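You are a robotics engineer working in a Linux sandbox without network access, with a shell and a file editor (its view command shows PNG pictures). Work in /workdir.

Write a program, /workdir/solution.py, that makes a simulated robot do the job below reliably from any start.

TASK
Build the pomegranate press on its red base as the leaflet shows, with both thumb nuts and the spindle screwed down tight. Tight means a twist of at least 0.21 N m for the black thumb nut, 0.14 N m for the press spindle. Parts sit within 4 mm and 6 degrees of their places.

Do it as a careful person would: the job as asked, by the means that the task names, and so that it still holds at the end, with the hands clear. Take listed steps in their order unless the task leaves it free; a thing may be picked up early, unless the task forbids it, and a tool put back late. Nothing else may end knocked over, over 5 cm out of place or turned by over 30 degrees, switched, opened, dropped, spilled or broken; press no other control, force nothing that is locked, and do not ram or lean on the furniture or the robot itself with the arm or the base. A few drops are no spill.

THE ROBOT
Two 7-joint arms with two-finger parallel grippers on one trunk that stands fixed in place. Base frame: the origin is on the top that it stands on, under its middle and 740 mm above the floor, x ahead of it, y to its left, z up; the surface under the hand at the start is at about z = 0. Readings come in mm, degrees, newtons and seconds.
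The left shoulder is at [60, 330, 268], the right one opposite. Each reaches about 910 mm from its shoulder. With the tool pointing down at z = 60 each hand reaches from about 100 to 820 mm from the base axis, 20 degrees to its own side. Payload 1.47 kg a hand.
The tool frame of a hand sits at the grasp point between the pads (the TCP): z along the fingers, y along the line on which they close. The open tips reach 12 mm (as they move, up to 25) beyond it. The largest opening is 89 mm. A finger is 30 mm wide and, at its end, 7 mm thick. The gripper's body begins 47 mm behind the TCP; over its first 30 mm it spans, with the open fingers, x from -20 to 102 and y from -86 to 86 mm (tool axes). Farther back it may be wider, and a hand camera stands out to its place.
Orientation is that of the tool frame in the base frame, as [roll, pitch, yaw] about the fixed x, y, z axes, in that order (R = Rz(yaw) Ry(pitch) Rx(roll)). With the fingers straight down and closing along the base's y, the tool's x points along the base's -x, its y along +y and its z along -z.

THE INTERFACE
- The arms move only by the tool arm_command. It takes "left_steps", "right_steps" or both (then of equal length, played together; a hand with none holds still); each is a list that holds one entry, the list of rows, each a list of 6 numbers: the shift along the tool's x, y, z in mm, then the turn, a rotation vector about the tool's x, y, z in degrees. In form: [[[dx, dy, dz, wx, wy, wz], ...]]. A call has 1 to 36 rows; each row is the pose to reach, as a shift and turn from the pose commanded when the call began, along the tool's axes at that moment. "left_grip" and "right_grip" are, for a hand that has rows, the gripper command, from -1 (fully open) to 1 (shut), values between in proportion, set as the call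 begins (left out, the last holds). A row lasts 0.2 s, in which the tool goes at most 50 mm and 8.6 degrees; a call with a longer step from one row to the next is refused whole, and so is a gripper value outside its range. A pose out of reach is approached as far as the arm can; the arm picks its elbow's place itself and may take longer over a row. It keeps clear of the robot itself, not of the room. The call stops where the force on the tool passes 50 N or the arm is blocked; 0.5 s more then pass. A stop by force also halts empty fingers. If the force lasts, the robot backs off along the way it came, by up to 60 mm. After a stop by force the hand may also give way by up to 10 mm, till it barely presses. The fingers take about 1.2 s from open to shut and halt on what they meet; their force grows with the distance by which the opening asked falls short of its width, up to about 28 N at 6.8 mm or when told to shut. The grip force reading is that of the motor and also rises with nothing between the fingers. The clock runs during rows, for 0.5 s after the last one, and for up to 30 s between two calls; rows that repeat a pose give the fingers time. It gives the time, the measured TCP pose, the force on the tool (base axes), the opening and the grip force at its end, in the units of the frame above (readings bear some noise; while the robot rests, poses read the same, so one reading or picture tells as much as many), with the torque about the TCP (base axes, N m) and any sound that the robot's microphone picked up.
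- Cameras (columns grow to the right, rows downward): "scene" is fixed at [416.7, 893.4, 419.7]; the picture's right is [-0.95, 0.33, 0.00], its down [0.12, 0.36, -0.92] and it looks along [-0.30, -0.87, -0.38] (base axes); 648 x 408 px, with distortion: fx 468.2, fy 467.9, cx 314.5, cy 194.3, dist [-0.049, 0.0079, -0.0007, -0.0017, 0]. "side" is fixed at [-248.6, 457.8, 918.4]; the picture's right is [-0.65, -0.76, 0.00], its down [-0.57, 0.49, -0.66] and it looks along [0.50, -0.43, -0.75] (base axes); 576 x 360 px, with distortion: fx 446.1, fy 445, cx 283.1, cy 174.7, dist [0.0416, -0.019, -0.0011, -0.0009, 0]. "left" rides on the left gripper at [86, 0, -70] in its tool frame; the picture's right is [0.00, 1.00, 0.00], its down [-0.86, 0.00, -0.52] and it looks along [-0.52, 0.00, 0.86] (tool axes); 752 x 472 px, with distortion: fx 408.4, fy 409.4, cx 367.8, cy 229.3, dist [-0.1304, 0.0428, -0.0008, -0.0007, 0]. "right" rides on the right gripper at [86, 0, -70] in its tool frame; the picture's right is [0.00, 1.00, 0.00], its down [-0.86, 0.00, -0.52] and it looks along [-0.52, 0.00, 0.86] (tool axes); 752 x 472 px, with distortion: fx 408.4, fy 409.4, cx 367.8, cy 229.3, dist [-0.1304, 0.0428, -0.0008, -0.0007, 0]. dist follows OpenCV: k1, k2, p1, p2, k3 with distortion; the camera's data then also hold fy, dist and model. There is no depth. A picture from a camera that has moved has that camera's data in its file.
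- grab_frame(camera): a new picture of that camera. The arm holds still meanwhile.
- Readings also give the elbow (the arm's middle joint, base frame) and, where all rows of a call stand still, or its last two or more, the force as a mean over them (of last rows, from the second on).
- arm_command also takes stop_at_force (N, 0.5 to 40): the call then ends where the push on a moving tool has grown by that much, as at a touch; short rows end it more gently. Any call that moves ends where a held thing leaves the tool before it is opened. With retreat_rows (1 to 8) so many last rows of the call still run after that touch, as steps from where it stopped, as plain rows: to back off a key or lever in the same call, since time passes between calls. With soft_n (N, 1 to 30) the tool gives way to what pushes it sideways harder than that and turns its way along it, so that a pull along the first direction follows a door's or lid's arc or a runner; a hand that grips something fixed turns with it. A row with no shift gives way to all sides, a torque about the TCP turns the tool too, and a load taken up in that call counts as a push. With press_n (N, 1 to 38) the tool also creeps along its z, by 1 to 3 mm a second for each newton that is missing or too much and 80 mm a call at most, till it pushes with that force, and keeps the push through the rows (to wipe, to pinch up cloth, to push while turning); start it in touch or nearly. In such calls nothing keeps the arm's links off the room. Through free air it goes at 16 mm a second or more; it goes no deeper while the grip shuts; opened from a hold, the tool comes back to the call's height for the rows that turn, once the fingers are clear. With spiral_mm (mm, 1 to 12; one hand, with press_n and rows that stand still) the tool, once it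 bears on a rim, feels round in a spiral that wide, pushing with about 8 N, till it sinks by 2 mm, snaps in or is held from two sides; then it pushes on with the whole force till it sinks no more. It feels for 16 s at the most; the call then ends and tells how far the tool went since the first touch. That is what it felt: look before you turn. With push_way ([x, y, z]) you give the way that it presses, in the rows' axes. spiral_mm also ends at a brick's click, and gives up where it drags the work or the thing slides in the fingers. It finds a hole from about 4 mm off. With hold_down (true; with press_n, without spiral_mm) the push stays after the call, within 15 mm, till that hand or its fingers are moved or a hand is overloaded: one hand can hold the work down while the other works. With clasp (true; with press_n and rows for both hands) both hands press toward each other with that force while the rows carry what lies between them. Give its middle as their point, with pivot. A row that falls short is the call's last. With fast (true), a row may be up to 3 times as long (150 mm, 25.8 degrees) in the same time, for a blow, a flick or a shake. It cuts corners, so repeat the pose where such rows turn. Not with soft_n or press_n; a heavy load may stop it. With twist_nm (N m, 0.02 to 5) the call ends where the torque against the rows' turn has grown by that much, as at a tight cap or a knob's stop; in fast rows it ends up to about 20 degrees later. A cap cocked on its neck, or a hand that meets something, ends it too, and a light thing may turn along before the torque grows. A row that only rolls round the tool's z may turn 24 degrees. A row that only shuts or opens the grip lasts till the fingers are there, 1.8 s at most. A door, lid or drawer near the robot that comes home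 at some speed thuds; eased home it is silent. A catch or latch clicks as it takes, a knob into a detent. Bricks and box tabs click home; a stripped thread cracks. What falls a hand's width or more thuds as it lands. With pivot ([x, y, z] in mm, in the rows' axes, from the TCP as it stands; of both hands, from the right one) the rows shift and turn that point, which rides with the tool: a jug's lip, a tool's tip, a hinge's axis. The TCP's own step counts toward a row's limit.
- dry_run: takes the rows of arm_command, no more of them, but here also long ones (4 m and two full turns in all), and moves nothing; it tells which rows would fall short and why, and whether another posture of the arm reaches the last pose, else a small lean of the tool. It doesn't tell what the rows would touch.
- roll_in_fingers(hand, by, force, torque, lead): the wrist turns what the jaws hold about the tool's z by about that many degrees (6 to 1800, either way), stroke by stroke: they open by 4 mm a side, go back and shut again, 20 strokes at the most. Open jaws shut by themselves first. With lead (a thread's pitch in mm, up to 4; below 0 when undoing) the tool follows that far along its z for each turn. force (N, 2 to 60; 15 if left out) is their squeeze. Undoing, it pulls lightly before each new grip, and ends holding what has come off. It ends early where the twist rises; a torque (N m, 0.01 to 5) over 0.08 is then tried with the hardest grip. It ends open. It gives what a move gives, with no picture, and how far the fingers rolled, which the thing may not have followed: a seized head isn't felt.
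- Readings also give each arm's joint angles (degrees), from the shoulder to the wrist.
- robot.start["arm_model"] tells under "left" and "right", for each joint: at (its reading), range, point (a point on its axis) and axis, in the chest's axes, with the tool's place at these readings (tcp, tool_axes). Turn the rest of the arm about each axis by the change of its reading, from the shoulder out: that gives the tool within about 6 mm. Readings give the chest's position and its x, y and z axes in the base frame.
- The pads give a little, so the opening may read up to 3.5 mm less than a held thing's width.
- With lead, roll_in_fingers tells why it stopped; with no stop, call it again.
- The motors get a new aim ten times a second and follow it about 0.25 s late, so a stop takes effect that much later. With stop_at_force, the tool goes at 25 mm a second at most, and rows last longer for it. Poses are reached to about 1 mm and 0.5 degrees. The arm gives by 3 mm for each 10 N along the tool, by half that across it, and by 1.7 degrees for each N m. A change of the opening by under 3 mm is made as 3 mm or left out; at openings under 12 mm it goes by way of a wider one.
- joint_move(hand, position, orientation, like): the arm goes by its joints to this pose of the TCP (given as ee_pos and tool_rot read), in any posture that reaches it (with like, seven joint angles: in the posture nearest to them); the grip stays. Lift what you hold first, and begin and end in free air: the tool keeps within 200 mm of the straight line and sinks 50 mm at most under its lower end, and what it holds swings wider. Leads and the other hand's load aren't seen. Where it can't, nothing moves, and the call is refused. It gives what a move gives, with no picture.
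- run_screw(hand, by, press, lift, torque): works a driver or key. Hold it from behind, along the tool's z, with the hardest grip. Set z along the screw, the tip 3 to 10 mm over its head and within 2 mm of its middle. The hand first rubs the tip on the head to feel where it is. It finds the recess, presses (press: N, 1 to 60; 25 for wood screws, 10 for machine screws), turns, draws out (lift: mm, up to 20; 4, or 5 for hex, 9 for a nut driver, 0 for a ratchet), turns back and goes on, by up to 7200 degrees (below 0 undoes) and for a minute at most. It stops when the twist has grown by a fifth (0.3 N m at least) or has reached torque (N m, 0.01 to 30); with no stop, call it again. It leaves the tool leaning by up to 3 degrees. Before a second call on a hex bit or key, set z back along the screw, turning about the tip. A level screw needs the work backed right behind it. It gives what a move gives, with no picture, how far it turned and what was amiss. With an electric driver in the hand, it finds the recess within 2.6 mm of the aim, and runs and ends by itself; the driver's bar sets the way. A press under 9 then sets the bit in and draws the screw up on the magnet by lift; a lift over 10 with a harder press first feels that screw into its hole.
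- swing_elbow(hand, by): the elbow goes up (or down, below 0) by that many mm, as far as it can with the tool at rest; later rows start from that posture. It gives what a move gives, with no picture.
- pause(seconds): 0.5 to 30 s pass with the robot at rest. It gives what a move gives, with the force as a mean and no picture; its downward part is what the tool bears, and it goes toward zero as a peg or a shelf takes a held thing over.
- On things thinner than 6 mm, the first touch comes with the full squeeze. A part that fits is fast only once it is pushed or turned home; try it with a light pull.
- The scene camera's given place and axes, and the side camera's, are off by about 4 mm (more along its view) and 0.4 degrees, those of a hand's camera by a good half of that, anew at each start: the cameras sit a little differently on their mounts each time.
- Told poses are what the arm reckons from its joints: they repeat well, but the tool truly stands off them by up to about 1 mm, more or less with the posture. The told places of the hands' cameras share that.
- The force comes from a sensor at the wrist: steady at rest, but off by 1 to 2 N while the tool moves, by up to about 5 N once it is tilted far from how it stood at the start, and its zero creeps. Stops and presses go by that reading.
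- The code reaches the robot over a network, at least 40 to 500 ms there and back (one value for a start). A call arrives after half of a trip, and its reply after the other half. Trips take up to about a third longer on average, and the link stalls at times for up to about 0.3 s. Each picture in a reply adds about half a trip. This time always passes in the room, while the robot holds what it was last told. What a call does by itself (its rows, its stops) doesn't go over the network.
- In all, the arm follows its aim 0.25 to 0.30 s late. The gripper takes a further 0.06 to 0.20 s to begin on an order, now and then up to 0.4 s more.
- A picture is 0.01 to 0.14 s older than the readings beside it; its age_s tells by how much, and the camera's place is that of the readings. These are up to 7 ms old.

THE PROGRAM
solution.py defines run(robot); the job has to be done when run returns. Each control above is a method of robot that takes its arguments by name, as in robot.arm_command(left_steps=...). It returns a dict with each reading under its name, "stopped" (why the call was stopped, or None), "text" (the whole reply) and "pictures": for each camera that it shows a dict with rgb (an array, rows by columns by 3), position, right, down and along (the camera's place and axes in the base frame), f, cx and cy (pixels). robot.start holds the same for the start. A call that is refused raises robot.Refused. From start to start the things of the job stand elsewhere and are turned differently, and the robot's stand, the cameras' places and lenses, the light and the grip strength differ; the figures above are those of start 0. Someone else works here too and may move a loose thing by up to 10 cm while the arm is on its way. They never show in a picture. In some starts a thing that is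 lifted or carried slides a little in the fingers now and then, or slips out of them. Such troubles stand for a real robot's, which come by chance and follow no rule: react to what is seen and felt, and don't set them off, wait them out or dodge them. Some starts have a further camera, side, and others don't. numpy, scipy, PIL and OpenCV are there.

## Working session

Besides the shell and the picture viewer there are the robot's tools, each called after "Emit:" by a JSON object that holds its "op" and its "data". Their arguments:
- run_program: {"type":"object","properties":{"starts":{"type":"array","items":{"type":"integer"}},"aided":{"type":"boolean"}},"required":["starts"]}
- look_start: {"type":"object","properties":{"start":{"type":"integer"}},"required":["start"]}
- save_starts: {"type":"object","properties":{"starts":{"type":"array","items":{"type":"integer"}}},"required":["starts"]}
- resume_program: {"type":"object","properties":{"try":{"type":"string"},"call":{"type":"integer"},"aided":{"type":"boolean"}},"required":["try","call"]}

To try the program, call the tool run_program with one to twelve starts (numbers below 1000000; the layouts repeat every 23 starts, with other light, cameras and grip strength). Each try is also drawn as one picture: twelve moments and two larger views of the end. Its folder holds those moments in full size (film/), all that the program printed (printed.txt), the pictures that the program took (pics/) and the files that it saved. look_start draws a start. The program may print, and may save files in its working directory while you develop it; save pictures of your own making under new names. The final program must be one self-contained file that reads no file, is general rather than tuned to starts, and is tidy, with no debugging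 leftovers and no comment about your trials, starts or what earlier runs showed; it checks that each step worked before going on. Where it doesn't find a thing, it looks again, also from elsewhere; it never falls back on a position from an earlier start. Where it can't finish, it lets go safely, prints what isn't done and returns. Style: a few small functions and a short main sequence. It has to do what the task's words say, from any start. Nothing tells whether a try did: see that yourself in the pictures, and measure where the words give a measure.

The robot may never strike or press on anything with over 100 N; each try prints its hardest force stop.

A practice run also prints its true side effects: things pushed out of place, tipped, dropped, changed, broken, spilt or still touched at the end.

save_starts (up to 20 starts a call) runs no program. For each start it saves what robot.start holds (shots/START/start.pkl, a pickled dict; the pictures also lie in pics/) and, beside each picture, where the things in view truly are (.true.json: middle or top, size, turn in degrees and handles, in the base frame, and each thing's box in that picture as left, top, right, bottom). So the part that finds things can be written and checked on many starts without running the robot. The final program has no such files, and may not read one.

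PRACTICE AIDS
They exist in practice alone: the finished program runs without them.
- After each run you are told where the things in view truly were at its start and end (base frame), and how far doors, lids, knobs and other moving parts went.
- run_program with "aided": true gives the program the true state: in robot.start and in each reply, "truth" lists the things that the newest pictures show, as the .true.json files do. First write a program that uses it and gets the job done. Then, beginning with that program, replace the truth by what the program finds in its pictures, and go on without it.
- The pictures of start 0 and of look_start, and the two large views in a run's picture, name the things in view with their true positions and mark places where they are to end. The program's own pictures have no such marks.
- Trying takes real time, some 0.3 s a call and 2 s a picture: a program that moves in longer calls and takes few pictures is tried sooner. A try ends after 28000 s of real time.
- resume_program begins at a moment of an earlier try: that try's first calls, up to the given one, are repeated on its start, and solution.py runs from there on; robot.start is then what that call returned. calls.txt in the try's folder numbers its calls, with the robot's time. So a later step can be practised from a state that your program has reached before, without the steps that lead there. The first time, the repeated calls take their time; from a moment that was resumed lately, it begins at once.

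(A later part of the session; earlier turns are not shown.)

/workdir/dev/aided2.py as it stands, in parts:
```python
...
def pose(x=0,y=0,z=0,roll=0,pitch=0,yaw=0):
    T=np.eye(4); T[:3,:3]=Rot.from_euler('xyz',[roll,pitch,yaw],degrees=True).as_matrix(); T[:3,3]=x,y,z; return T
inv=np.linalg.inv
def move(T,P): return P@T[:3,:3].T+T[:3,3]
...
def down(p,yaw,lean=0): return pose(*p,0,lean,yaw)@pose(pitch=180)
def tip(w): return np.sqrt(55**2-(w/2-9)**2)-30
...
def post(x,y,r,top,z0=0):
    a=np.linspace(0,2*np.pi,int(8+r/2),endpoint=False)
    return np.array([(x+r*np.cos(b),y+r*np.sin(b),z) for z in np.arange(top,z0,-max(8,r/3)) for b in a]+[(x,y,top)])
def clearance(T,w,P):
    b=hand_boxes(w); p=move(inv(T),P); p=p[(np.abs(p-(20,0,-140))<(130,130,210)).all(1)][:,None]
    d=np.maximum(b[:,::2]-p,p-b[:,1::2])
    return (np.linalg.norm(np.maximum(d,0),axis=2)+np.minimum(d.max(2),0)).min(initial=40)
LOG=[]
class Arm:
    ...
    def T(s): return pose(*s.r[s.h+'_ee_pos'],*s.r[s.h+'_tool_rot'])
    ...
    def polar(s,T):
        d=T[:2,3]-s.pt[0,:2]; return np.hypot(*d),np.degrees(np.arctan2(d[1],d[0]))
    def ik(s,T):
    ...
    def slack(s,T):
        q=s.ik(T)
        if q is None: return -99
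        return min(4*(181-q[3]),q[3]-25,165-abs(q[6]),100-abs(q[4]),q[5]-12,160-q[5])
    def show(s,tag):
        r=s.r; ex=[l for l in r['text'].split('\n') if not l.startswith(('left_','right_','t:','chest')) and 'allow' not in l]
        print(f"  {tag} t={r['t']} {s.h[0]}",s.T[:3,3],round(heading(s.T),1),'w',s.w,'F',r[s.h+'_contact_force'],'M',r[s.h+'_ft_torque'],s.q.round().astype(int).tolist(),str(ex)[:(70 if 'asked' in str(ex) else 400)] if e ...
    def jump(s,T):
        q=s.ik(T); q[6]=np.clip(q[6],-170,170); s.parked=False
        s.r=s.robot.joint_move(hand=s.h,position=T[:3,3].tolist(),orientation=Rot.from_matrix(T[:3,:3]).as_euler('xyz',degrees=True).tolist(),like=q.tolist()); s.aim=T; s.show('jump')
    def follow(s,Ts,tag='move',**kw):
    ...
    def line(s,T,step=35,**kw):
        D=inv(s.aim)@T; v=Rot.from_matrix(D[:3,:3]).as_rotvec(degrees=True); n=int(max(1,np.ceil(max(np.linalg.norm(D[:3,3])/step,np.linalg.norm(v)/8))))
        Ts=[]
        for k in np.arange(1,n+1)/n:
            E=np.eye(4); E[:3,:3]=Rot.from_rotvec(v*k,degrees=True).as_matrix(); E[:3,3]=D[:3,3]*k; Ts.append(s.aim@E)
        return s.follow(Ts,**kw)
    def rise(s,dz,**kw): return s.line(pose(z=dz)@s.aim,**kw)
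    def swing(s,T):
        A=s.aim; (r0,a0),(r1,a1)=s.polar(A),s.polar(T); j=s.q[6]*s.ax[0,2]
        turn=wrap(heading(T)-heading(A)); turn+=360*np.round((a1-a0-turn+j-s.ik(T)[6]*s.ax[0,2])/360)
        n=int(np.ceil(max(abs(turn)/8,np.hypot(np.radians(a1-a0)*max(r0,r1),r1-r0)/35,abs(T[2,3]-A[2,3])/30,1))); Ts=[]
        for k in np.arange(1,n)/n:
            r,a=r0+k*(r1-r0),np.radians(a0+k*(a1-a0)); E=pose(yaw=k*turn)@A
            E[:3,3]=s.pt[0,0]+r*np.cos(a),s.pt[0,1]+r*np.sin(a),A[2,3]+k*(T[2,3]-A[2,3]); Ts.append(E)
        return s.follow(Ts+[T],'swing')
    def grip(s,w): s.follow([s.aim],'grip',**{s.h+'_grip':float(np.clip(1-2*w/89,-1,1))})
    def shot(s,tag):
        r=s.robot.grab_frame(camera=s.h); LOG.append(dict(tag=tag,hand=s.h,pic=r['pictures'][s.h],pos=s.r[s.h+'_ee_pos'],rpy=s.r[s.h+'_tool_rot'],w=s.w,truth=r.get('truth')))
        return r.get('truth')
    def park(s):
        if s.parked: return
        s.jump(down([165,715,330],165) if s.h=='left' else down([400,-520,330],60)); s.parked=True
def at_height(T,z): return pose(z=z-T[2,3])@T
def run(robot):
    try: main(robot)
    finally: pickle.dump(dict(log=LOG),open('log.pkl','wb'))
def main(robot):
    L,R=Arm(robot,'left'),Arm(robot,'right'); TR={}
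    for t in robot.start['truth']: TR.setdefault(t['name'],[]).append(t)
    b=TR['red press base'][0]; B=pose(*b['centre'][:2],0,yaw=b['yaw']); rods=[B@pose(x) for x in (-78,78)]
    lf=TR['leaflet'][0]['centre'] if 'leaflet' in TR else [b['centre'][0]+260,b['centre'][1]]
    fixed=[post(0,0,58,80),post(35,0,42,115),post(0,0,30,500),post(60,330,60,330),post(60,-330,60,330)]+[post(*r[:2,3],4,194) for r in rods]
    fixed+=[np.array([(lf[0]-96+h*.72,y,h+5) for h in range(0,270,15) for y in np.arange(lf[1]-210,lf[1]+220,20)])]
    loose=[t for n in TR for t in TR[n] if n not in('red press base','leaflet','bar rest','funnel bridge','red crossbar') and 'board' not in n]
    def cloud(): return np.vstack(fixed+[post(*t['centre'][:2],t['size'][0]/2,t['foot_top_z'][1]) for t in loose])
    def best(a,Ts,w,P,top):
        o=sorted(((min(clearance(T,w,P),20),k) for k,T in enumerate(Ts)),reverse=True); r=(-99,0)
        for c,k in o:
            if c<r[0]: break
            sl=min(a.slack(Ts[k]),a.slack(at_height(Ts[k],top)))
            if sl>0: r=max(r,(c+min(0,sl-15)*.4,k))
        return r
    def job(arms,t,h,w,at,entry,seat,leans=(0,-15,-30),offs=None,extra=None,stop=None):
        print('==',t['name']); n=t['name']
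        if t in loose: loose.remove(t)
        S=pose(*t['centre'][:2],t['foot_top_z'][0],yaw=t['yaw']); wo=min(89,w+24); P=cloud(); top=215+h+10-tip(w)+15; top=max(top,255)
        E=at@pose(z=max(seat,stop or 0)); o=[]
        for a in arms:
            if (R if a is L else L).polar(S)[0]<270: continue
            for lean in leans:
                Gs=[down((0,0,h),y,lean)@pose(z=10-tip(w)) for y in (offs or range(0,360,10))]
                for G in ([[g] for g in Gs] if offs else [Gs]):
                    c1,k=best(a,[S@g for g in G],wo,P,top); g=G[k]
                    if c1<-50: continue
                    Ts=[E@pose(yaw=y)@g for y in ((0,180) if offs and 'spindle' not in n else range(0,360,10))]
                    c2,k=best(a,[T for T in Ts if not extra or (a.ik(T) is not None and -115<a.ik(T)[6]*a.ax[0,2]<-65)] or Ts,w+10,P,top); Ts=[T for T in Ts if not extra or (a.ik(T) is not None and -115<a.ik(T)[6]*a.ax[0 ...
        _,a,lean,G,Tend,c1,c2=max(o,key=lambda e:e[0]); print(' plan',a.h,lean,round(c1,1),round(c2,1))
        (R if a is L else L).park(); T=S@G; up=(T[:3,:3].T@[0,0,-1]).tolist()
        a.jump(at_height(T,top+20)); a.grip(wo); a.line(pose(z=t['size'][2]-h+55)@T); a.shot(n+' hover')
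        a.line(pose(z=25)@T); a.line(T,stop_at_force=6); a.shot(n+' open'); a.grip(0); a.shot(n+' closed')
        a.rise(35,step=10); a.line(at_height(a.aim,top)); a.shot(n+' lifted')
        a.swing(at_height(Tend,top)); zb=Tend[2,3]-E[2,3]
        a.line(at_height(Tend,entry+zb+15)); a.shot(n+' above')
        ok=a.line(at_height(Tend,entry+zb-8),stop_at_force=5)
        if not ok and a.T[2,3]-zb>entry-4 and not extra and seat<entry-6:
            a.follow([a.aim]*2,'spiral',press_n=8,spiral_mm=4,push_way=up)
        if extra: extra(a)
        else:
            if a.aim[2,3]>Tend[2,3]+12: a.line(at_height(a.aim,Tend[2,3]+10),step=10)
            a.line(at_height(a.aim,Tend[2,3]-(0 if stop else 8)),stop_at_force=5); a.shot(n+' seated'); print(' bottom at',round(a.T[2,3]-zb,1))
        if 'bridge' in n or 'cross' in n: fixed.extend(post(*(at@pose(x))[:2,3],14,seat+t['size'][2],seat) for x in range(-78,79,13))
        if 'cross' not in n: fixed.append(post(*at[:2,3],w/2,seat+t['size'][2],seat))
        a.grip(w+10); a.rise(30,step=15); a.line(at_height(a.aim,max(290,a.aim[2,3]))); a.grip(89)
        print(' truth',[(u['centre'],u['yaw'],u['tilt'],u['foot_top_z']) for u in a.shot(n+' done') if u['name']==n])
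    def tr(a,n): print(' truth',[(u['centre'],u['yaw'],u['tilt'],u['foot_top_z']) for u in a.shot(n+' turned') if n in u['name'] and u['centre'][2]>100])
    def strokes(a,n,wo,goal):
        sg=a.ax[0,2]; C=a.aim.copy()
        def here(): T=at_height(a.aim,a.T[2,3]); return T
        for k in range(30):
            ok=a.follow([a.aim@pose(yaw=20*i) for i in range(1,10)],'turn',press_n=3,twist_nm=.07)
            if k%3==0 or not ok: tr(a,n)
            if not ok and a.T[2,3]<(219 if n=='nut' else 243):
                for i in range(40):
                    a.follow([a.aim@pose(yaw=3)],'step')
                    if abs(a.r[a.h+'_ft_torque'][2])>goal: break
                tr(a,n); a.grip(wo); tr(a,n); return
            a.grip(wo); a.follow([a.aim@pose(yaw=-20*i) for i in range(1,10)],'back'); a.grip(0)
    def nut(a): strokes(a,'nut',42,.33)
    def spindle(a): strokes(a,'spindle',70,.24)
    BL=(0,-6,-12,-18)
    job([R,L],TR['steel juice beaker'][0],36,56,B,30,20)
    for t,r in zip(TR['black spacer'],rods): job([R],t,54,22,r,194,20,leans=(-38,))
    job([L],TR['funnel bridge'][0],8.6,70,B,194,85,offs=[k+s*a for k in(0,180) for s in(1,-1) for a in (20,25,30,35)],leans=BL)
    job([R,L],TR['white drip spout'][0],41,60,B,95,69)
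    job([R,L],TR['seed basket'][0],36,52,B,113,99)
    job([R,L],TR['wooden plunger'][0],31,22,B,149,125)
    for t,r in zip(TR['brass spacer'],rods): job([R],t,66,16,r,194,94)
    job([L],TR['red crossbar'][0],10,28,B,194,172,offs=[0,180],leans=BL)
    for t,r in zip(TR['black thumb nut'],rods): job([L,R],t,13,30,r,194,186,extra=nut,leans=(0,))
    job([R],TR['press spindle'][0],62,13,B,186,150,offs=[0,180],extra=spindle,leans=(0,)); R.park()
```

View /workdir/tmp/b.png

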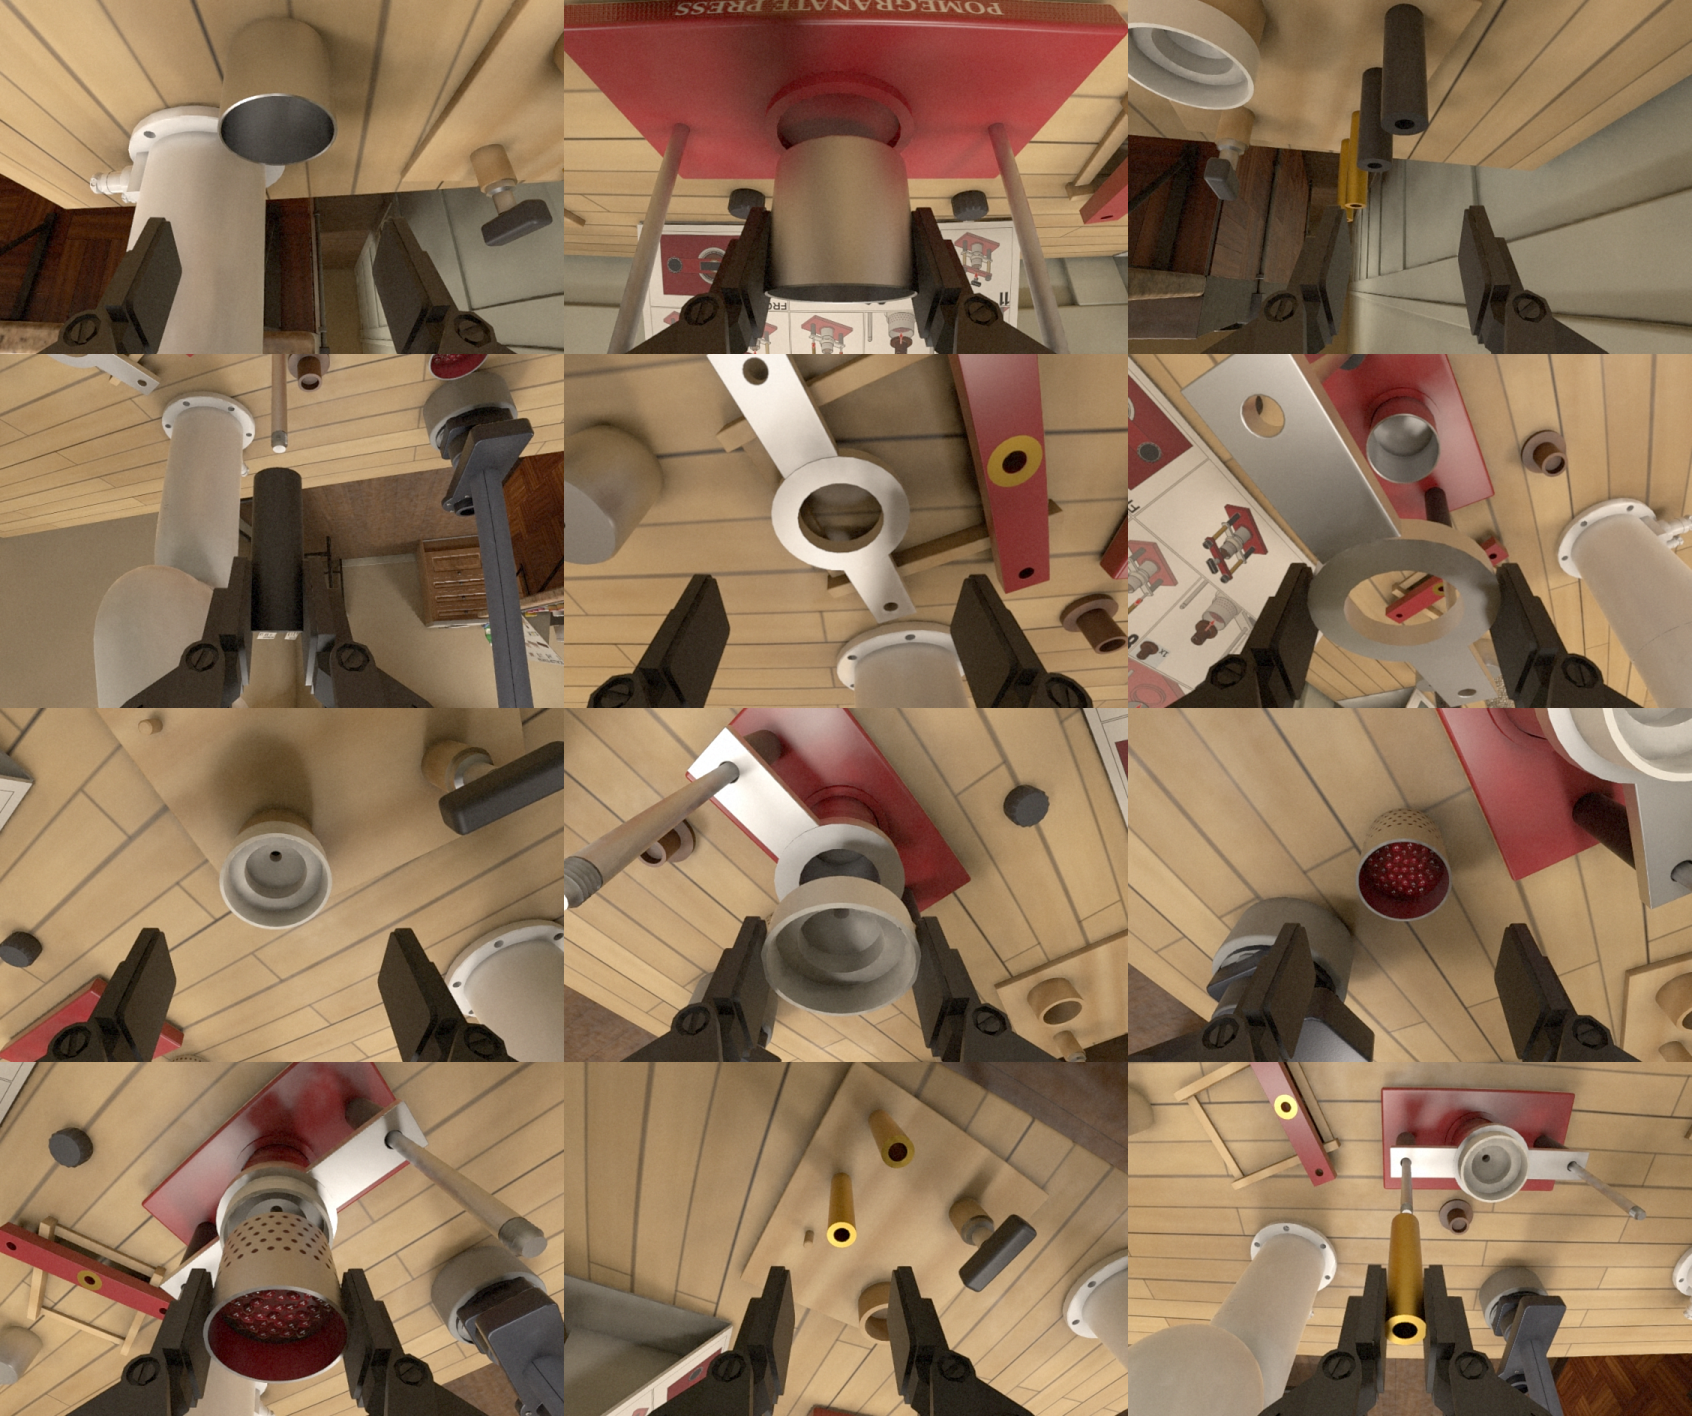

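View /workdir/tmp/a.png

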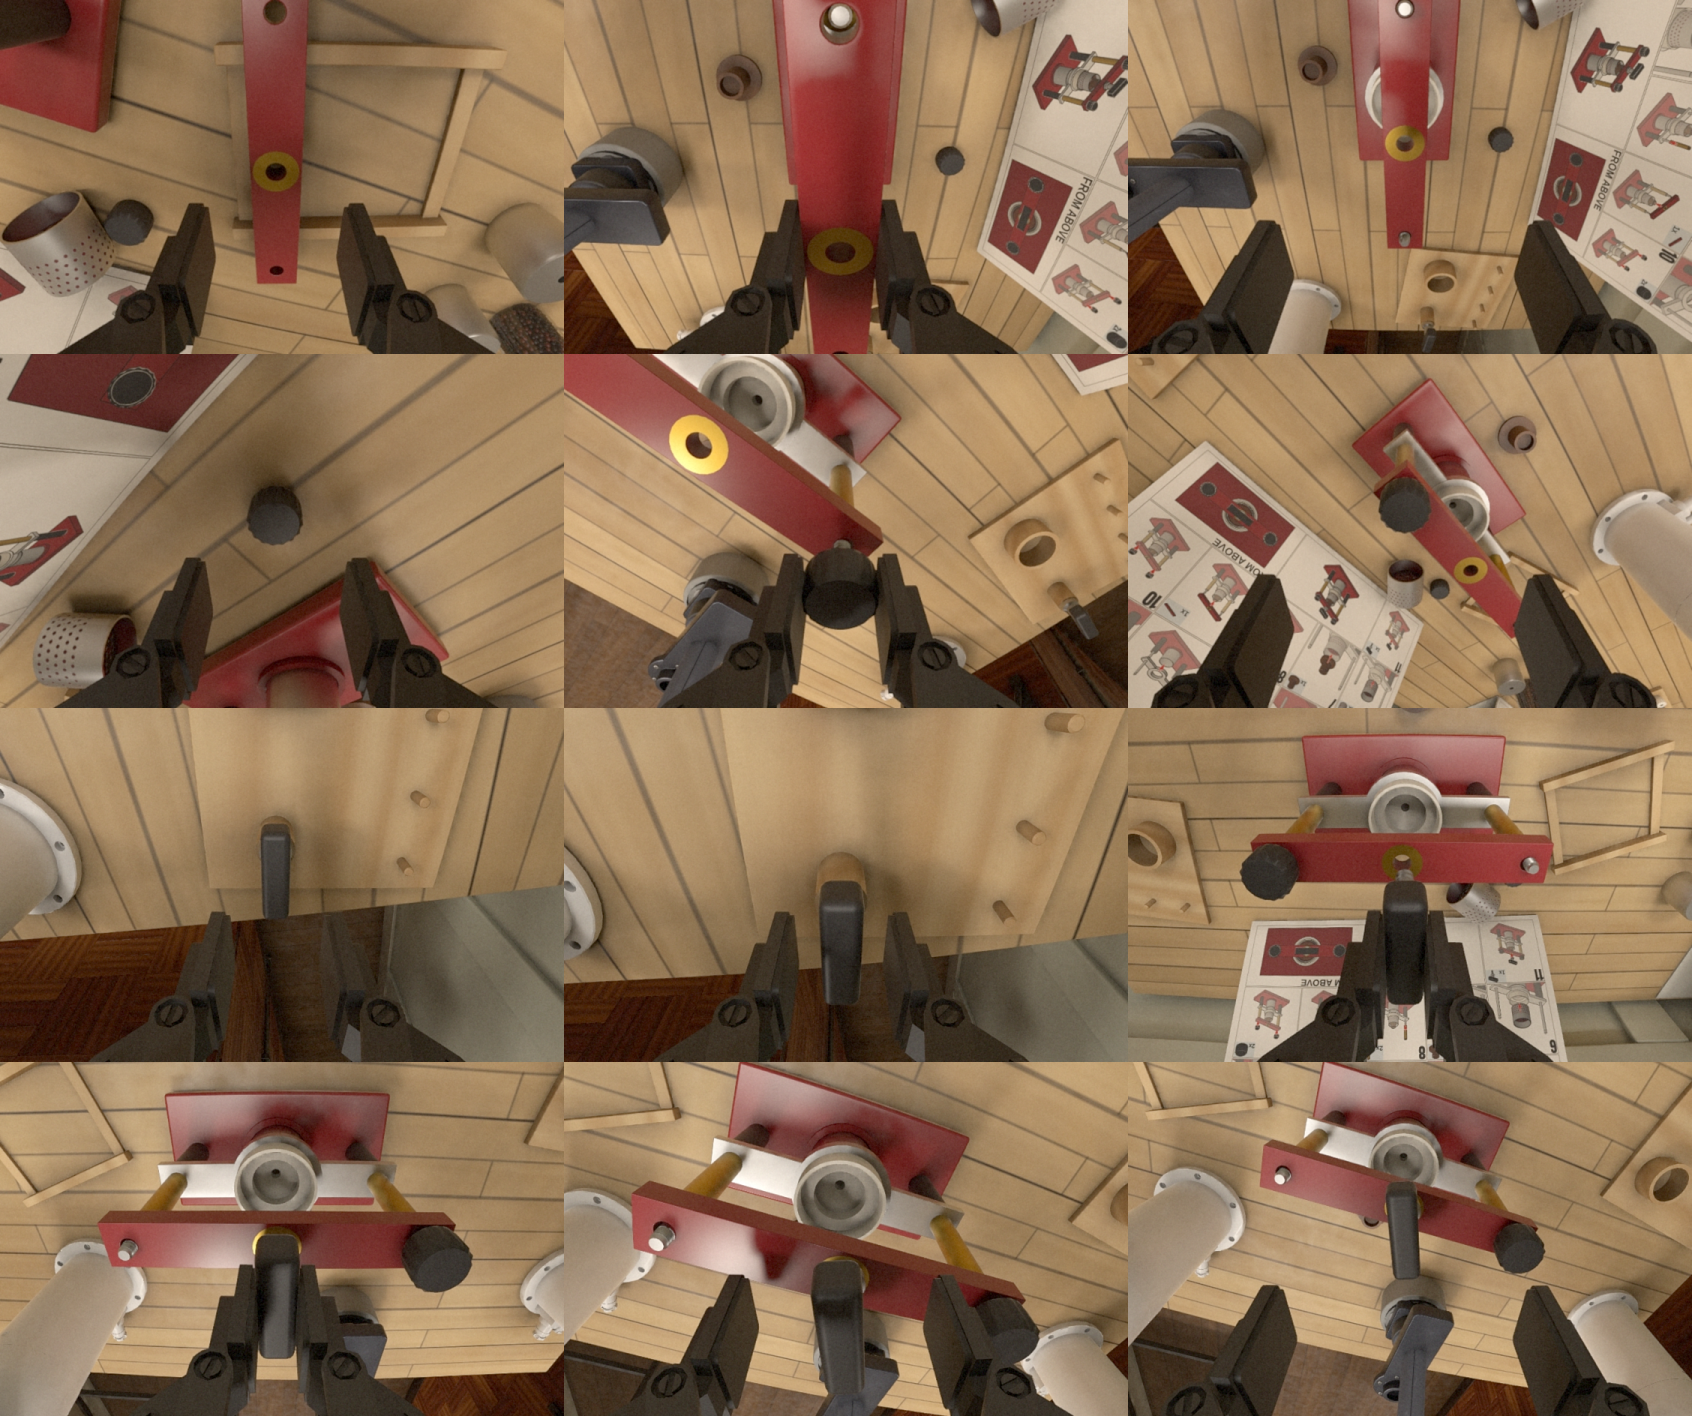

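```bash
cd /workdir && grep -c 'turn t' runs/011_start0/printed.txt; awk '/== press spindle/{p=1} p' runs/011_start0/printed.txt | grep 'truth' | head -8; python3 - <<'E'
s=open('dev/aided2.py').read()
i=s.index("def main(robot):")
s=s[:i]+'''def main(robot):
    L,R=Arm(robot,'left'),Arm(robot,'right'); TR={}
    def note(truth):
        for t in truth:
            l=TR.setdefault(t['name'],[]); two=2 if 'spacer' in t['name'] or 'nut' in t['name'] else 1
            d=[np.linalg.norm(np.subtract(u['centre'],t['centre'])) for u in l]
            if len(l)<two and min(d,default=99)>20: l.append(t)
            elif min(d)>2 and sum(u['name']==t['name'] for u in truth)<two and two==2 and min(d)>20: print('  ?? new place',t)
            else:
                u=l[int(np.argmin(d))]
                if min(d)>3: print('  !! moved',t['name'],u['centre'],u['yaw'],'->',t['centre'],t['yaw'],t['tilt'])
                u.update(t)
    note(robot.start['truth'])
    def survey(a,ps):
        for x,y,yaw in ps:
            a.jump(down((x,y,300),yaw,25)); note(a.shot('survey'))
    L.park(); survey(R,[(380,-300,90),(230,-200,150),(420,0,130),(220,0,150)]); R.park(); survey(L,[(220,130,180),(420,150,180),(350,370,180)])
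    b=TR['red press base'][0]
    lf=TR['leaflet'][0]['centre']
    def Bp(): return pose(*b['centre'][:2],0,yaw=b['yaw'])
    fixed=[post(0,0,58,80),post(35,0,42,115),post(0,0,30,500),post(60,330,60,330),post(60,-330,60,330)]
    fixed+=[np.array([(lf[0]-96+h*.72,y,h+5) for h in range(0,270,15) for y in np.arange(lf[1]-210,lf[1]+220,20)])]
    built=[post(x,0,4,194) for x in (-78,78)]
    loose=[t for n in TR for t in TR[n] if n not in('red press base','leaflet','bar rest','funnel bridge','red crossbar') and 'board' not in n]
    def cloud(): return np.vstack(fixed+[move(Bp(),p) for p in built]+[post(*t['centre'][:2],t['size'][0]/2,t['foot_top_z'][1]) for t in loose])
    def best(a,Ts,w,P,top,j7=None):
        o=sorted(((min(clearance(T,w,P),20),k) for k,T in enumerate(Ts)),reverse=True); r=(-99,0)
        for c,k in o:
            if c<r[0]: break
            sl=min(a.slack(Ts[k]),a.slack(at_height(Ts[k],top)))
            if sl>0: r=max(r,(c+min(0,sl-15)*.4-(0 if j7 is None else abs(a.ik(Ts[k])[6]*a.ax[0,2]-j7)*.2),k))
        return r
    def job(arms,t,h,w,x,entry,seat,leans=(0,-15,-30),offs=None,extra=None):
        print('==',t['name']); n=t['name']; at=Bp()@pose(x)
        loose[:]=[u for u in loose if u is not t]
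        def mine(tag):
            u=[u for u in a.shot(n+' '+tag) if u['name']==n]
            return min(u,key=lambda u:np.linalg.norm(np.subtract(u['centre'],a.T[:3,3]))) if u else None
        def inhand(tag):
            u=mine(tag)
            if u is None: print('  !! not in view',tag); return None
            d=np.array(u['centre'])-move(a.T@inv(G),np.array([0,0,t['size'][2]/2]))
            if np.linalg.norm(d)>2.2 or u['tilt']>1 or a.w<w-5: print('  !! in hand',tag,d,'tilt',u['tilt'],'yaw',u['yaw'],'w',a.w,u['centre'],u['foot_top_z'])
            return d if np.linalg.norm(d)>2.2 else np.zeros(3)
        for attempt in range(4):
            if t['tilt']>10: print('  !! lying',t); return
            S=pose(*t['centre'][:2],t['foot_top_z'][0],yaw=t['yaw']); wo=min(89,w+24); P=cloud(); top=max(215+h+25-tip(w),255)
            E=at@pose(z=seat); o=[]
            for a in arms:
                if (R if a is L else L).polar(S)[0]<270: continue
                for lean in leans:
                    Gs=[down((0,0,h),y,lean)@pose(z=10-tip(w)) for y in (offs or range(0,360,10))]
                    for G in ([[g] for g in Gs] if offs else [Gs]):
                        c1,k=best(a,[S@g for g in G],wo,P,top); g=G[k]
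                        if c1<-50: continue
                        Ts=[E@pose(yaw=y)@g for y in ((0,180) if offs and 'spindle' not in n else range(0,360,10))]
                        c2,k=best(a,Ts,w+10,P,top,-130 if extra else None); o.append((min(c1,c2+8)-abs(lean)*.1,a,lean,g,Ts[k],c1,c2))
            _,a,lean,G,Tend,c1,c2=max(o,key=lambda e:e[0]); print(' plan',a.h,lean,round(c1,1),round(c2,1))
            (R if a is L else L).park(); T=S@G; up=(T[:3,:3].T@[0,0,-1]).tolist()
            if a.aim[2,3]<270: a.line(at_height(a.aim,280))
            a.jump(at_height(T,top+20)); a.grip(wo); moved=False
            for tag,dz in (('high',top+20-T[2,3]),('hover',t['size'][2]-h+55),('near',25)):
                a.line(pose(z=dz)@T); tr=a.shot(n+' '+tag); note([u for u in tr if u['centre'][2]<100 or u['name']!=n])
                u=[u for u in tr if u['name']==n and np.linalg.norm(np.subtract(u['centre'][:2],S[:2,3]))<3]
                if not u and tag!='high' or np.linalg.norm(np.subtract(t['centre'][:2],S[:2,3]))>3:
                    print('  !! gone at',tag); moved=True; break
            if moved:
                a.line(at_height(a.aim,300)); a.jump(down((*S[:2,3]+(60,0),300),180,25))
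                u=[u for u in a.shot('search') if u['name']==n and u['centre'][2]<100 and all(np.linalg.norm(np.subtract(u['centre'],v['centre']))>5 for v in loose)]
                t.update(min(u,key=lambda u:np.linalg.norm(np.subtract(u['centre'][:2],S[:2,3])))); print('  !! now',t['centre'],t['yaw']); continue
            a.line(T,stop_at_force=6); a.grip(0); inhand('closed')
            ok=a.rise(35,step=10) and a.line(at_height(a.aim,top)); d=inhand('lifted'); zb=Tend[2,3]-E[2,3]
            if ok and a.w>w-5: ok=a.swing(at_height(Tend,top)) and a.line(at_height(Tend,entry+zb+15)); d=inhand('above')
            if not ok or a.w<w-5:
                print('  !! lost',a.r['text'][-300:]); robot.pause(seconds=3); a.grip(89); p=a.T[:3,3]; a.line(at_height(a.aim,300)); a.jump(down((*p[:2]+(60,0),300),180,25))
                u=[u for u in a.shot('search') if u['name']==n and all(np.linalg.norm(np.subtract(u['centre'],v['centre']))>5 for v in loose)]
                print('  !! fell',u)
                if not u: return
                t.update(min(u,key=lambda u:u['centre'][2])); continue
            break
        Tend=pose(*-d)@Tend; zb-=d[2]
        if d.any(): a.line(at_height(Tend,entry+zb+15))
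        ok=a.line(at_height(Tend,entry+zb-8),stop_at_force=5)
        if not ok and a.T[2,3]-zb>entry-4 and 'nut' not in n and seat<entry-6:
            print('  spiral'); a.follow([a.aim]*2,'spiral',press_n=8,spiral_mm=4,push_way=up)
        if 'nut' not in n:
            if a.aim[2,3]>Tend[2,3]+12: a.line(at_height(a.aim,Tend[2,3]+10),step=10)
            a.line(at_height(a.aim,Tend[2,3]-12),stop_at_force=5); inhand('seated')
        print(' bottom at',round(a.T[2,3]-zb,1),'seat',seat)
        if extra: extra(a)
        if 'bridge' in n or 'cross' in n: built.extend(post(x,0,14,seat+t['size'][2],seat) for x in range(-78,79,13))
        if 'cross' not in n: built.append(post(x,0,w/2,seat+t['size'][2],seat))
        a.grip(max(a.w,w+(5 if 'plunger' in n else 10))); a.rise(30,step=15); a.line(at_height(a.aim,max(290,a.aim[2,3]))); a.grip(89)
        u=mine('done')
        if u: t.update(u); print(' truth',move(inv(at),np.array(u['centre'])),u['yaw'],u['tilt'],u['foot_top_z'])
    def tr(a,n): print(' truth',[(u['centre'],u['yaw'],u['tilt'],u['foot_top_z']) for u in a.shot(n+' turned') if n in u['name'] and u['centre'][2]>100])
    def strokes(a,n,wo,goal,pitch):
        C=a.aim.copy(); a.follow([C@pose(yaw=10*i) for i in range(1,23)],'start',press_n=4,twist_nm=.2); tr(a,n); z=a.T[2,3]
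        a.rise(3,stop_at_force=3); a.line(at_height(a.aim,z)); C=a.aim@pose(yaw=-180)
        for k in range(22):
            a.grip(wo); a.follow([C@pose(z=k*pitch/2,yaw=0)@pose(yaw=180-22.5*i) for i in range(1,9)] if 0 else [a.aim@pose(yaw=-22.5*i) for i in range(1,9)],'back'); a.line(C@pose(z=k*pitch/2)); a.grip(0)
            st=22.5 if k<7 else 5
            ok=a.follow([a.aim@pose(yaw=st*i) for i in range(1,int(180/st)+1)],'turn',twist_nm=.1 if k>=7 else .2)
            if k%4==0 or not ok: tr(a,n)
            if not ok:
                for i in range(30):
                    a.follow([a.aim@pose(yaw=2)],'step')
                    if abs(a.r[a.h+'_ft_torque'][2])>goal: break
                tr(a,n); a.grip(wo); tr(a,n); return
    def nut(a): strokes(a,'nut',44,.45,1.25)
    def spindle(a): strokes(a,'spindle',70,.35,1.5)
    BL=(0,-6,-12,-18)
    job([R,L],TR['steel juice beaker'][0],36,56,0,30,20)
    for t,r in zip(TR['black spacer'],(-78,78)): job([R],t,54,22,r,194,20,leans=(-38,))
    job([L],TR['funnel bridge'][0],8.6,70,0,194,85,offs=[k+s*a for k in(0,180) for s in(1,-1) for a in (20,25,30,35)],leans=BL)
    job([R,L],TR['white drip spout'][0],41,60,0,95,69)
    job([R,L],TR['seed basket'][0],36,52,0,113,99)
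    job([R,L],TR['wooden plunger'][0],31,22,0,149,125)
    for t,r in zip(TR['brass spacer'],(-78,78)): job([R],t,66,16,r,194,94)
    job([L],TR['red crossbar'][0],10,28,0,194,172,offs=[0,180],leans=BL)
    for t,r in zip(TR['black thumb nut'],(-78,78)): job([L,R],t,15,30,r,194,186,extra=nut,leans=(0,))
    job([R],TR['press spindle'][0],62,16,0,186,167,offs=[0,180],extra=spindle,leans=(0,)); R.park()
'''
s=s.replace("and 'allow' not in l]","and 'allow' not in l and 'so far' not in l]").replace("(70 if 'asked' in str(ex) else 400)","(50 if 'asked' in str(ex) else 400)")
s=s.replace("finally: pickle.dump(dict(log=LOG),open('log.pkl','wb'))","finally: pickle.dump(dict(log=LOG),open('log.pkl','wb')); print(' \\n'*1500)")
open('dev/aided3.py','w').write(s)
E
cp dev/aided3.py solution.py; df -h . | tail -1; du -sh runs/011_start0
```

```text
21
 truth [([236.0, 93.0, 201.0], -179.0, 0, [168.0, 235.0])]
 truth [([236.0, 93.0, 199.0], 1.0, 0, [165.0, 233.0])]
 truth [([236.0, 93.0, 197.0], -179.0, 0, [163.0, 230.0])]
 truth [([236.0, 93.0, 195.0], 1.0, 0, [161.0, 228.0])]
 truth [([236.0, 93.0, 193.0], -143.0, 0, [159.0, 226.0])]
 truth [([236.0, 93.0, 193.0], -158.0, 0, [159.0, 226.0])]
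 truth [([236.0, 93.0, 193.0], -158.0, 0, [159.0, 226.0])]
 truth [([236.0, 93.0, 193.0], -158.0, 0, [159.0, 226.0])]
/dev/vda        252G  2.2G   80G   3% /
167M	runs/011_start0
```

Emit:
{"op": "run_program", "data": {"starts": [0,1], "aided": true}}

```text
start 0: the program ran to its end; ended at 948 s after 607 calls; force stops 0; side effects: none; picture: runs/012_start0/film.png
truly, at the start (base frame, mm): red press base middle [236.0, 93.0, 97.0], turned -89.0 degrees; steel juice beaker middle [129.0, -240.0, 26.0], turned -178.0 degrees; black spacer middle [403.0, -221.0, 42.0], turned 173.0 degrees; brass spacer middle [390.0, -326.0, 48.0], turned 173.0 degrees; black spacer middle [396.0, -274.0, 42.0], turned 173.0 degrees; brass spacer middle [383.0, -379.0, 48.0], turned 173.0 degrees; funnel bridge middle [242.0, 378.0, 18.0], turned 21.0 degrees; white drip spout middle [301.0, -229.0, 34.0], turned 173.0 degrees; seed basket middle [125.0, 38.0, 25.0], turned -168.0 degrees; wooden plunger middle [118.0, 176.0, 17.0], turned -153.0 degrees; red crossbar middle [273.0, 298.0, 21.0], turned 21.0 degrees; black thumb nut middle [362.0, 210.0, 9.0], turned 151.0 degrees; black thumb nut middle [361.0, 15.0, 9.0], turned 180.0 degrees; press spindle middle [287.0, -343.0, 46.0], turned -97.0 degrees; leaflet middle [519.0, 84.0, 133.0], turned -87.0 degrees; bar rest middle [257.0, 340.0, 7.0], turned 21.0 degrees
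truly, at the end (base frame, mm): red press base middle [236.0, 93.0, 97.0], turned -89.0 degrees; steel juice beaker middle [237.0, 94.0, 46.0], turned 102.0 degrees; black spacer middle [235.0, 171.0, 53.0], turned -110.0 degrees; brass spacer middle [234.0, 171.0, 133.0], turned -23.0 degrees; black spacer middle [237.0, 15.0, 53.0], turned 63.0 degrees; brass spacer middle [237.0, 15.0, 133.0], turned -79.0 degrees; funnel bridge middle [236.0, 93.0, 90.0], turned -89.0 degrees; white drip spout middle [236.0, 93.0, 91.0], turned -29.0 degrees; seed basket middle [236.0, 94.0, 124.0], turned -139.0 degrees; wooden plunger middle [236.0, 93.0, 148.0], turned -168.0 degrees; red crossbar middle [235.0, 93.0, 179.0], turned 91.0 degrees; black thumb nut middle [235.0, 171.0, 195.0], turned 157.0 degrees; black thumb nut middle [237.0, 15.0, 195.0], turned -93.0 degrees; press spindle middle [235.0, 93.0, 192.0], turned 21.0 degrees; rock salt jar middle [270.0, 595.0, 74.0], turned 180.0 degrees; peppercorn jar middle [365.0, 595.0, 74.0], turned 180.0 degrees

start 1: the program ran to its end; ended at 878 s after 620 calls; force stops 0; side effects: none; picture: runs/012_start1/film.png
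truly, at the start (base frame, mm): red press base middle [255.0, 122.0, 97.0], turned -90.0 degrees; steel juice beaker middle [77.0, -190.0, 26.0], turned -153.0 degrees; black spacer middle [427.0, -211.0, 42.0], turned 179.0 degrees; brass spacer middle [424.0, -317.0, 48.0], turned 179.0 degrees; black spacer middle [425.0, -264.0, 42.0], turned 179.0 degrees; brass spacer middle [423.0, -370.0, 48.0], turned 179.0 degrees; funnel bridge middle [314.0, 406.0, 18.0], turned 0.0 degrees; white drip spout middle [326.0, -228.0, 34.0], turned 179.0 degrees; seed basket middle [197.0, -32.0, 25.0], turned -173.0 degrees; wooden plunger middle [115.0, 58.0, 17.0], turned -170.0 degrees; red crossbar middle [315.0, 321.0, 21.0], turned 0.0 degrees; black thumb nut middle [377.0, 151.0, 9.0], turned 162.0 degrees; black thumb nut middle [376.0, 37.0, 9.0], turned -160.0 degrees; press spindle middle [324.0, -343.0, 46.0], turned -91.0 degrees; leaflet middle [523.0, 99.0, 133.0], turned -91.0 degrees; bar rest middle [315.0, 366.0, 7.0], turned 0.0 degrees
truly, at the end (base frame, mm): red press base middle [255.0, 122.0, 97.0], turned -90.0 degrees; steel juice beaker middle [255.0, 122.0, 46.0], turned 10.0 degrees; black spacer middle [309.0, 146.0, 30.0], turned -147.0 degrees; brass spacer middle [256.0, 201.0, 132.0], turned -27.0 degrees; black spacer middle [255.0, 44.0, 53.0], turned 60.0 degrees; brass spacer middle [255.0, 44.0, 133.0], turned -78.0 degrees; funnel bridge middle [256.0, 123.0, 89.0], turned -90.0 degrees; white drip spout middle [256.0, 123.0, 90.0], turned -31.0 degrees; seed basket middle [256.0, 124.0, 123.0], turned -79.0 degrees; wooden plunger middle [257.0, 125.0, 147.0], turned 112.0 degrees; red crossbar middle [255.0, 122.0, 179.0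], turned 89.0 degrees; black thumb nut middle [256.0, 200.0, 195.0], turned -150.0 degrees; black thumb nut middle [255.0, 44.0, 195.0], turned -19.0 degrees; press spindle middle [255.0, 122.0, 192.0], turned 20.0 degrees; rock salt jar middle [270.0, 595.0, 74.0], turned 180.0 degrees; peppercorn jar middle [365.0, 595.0, 74.0], turned 180.0 degrees
```

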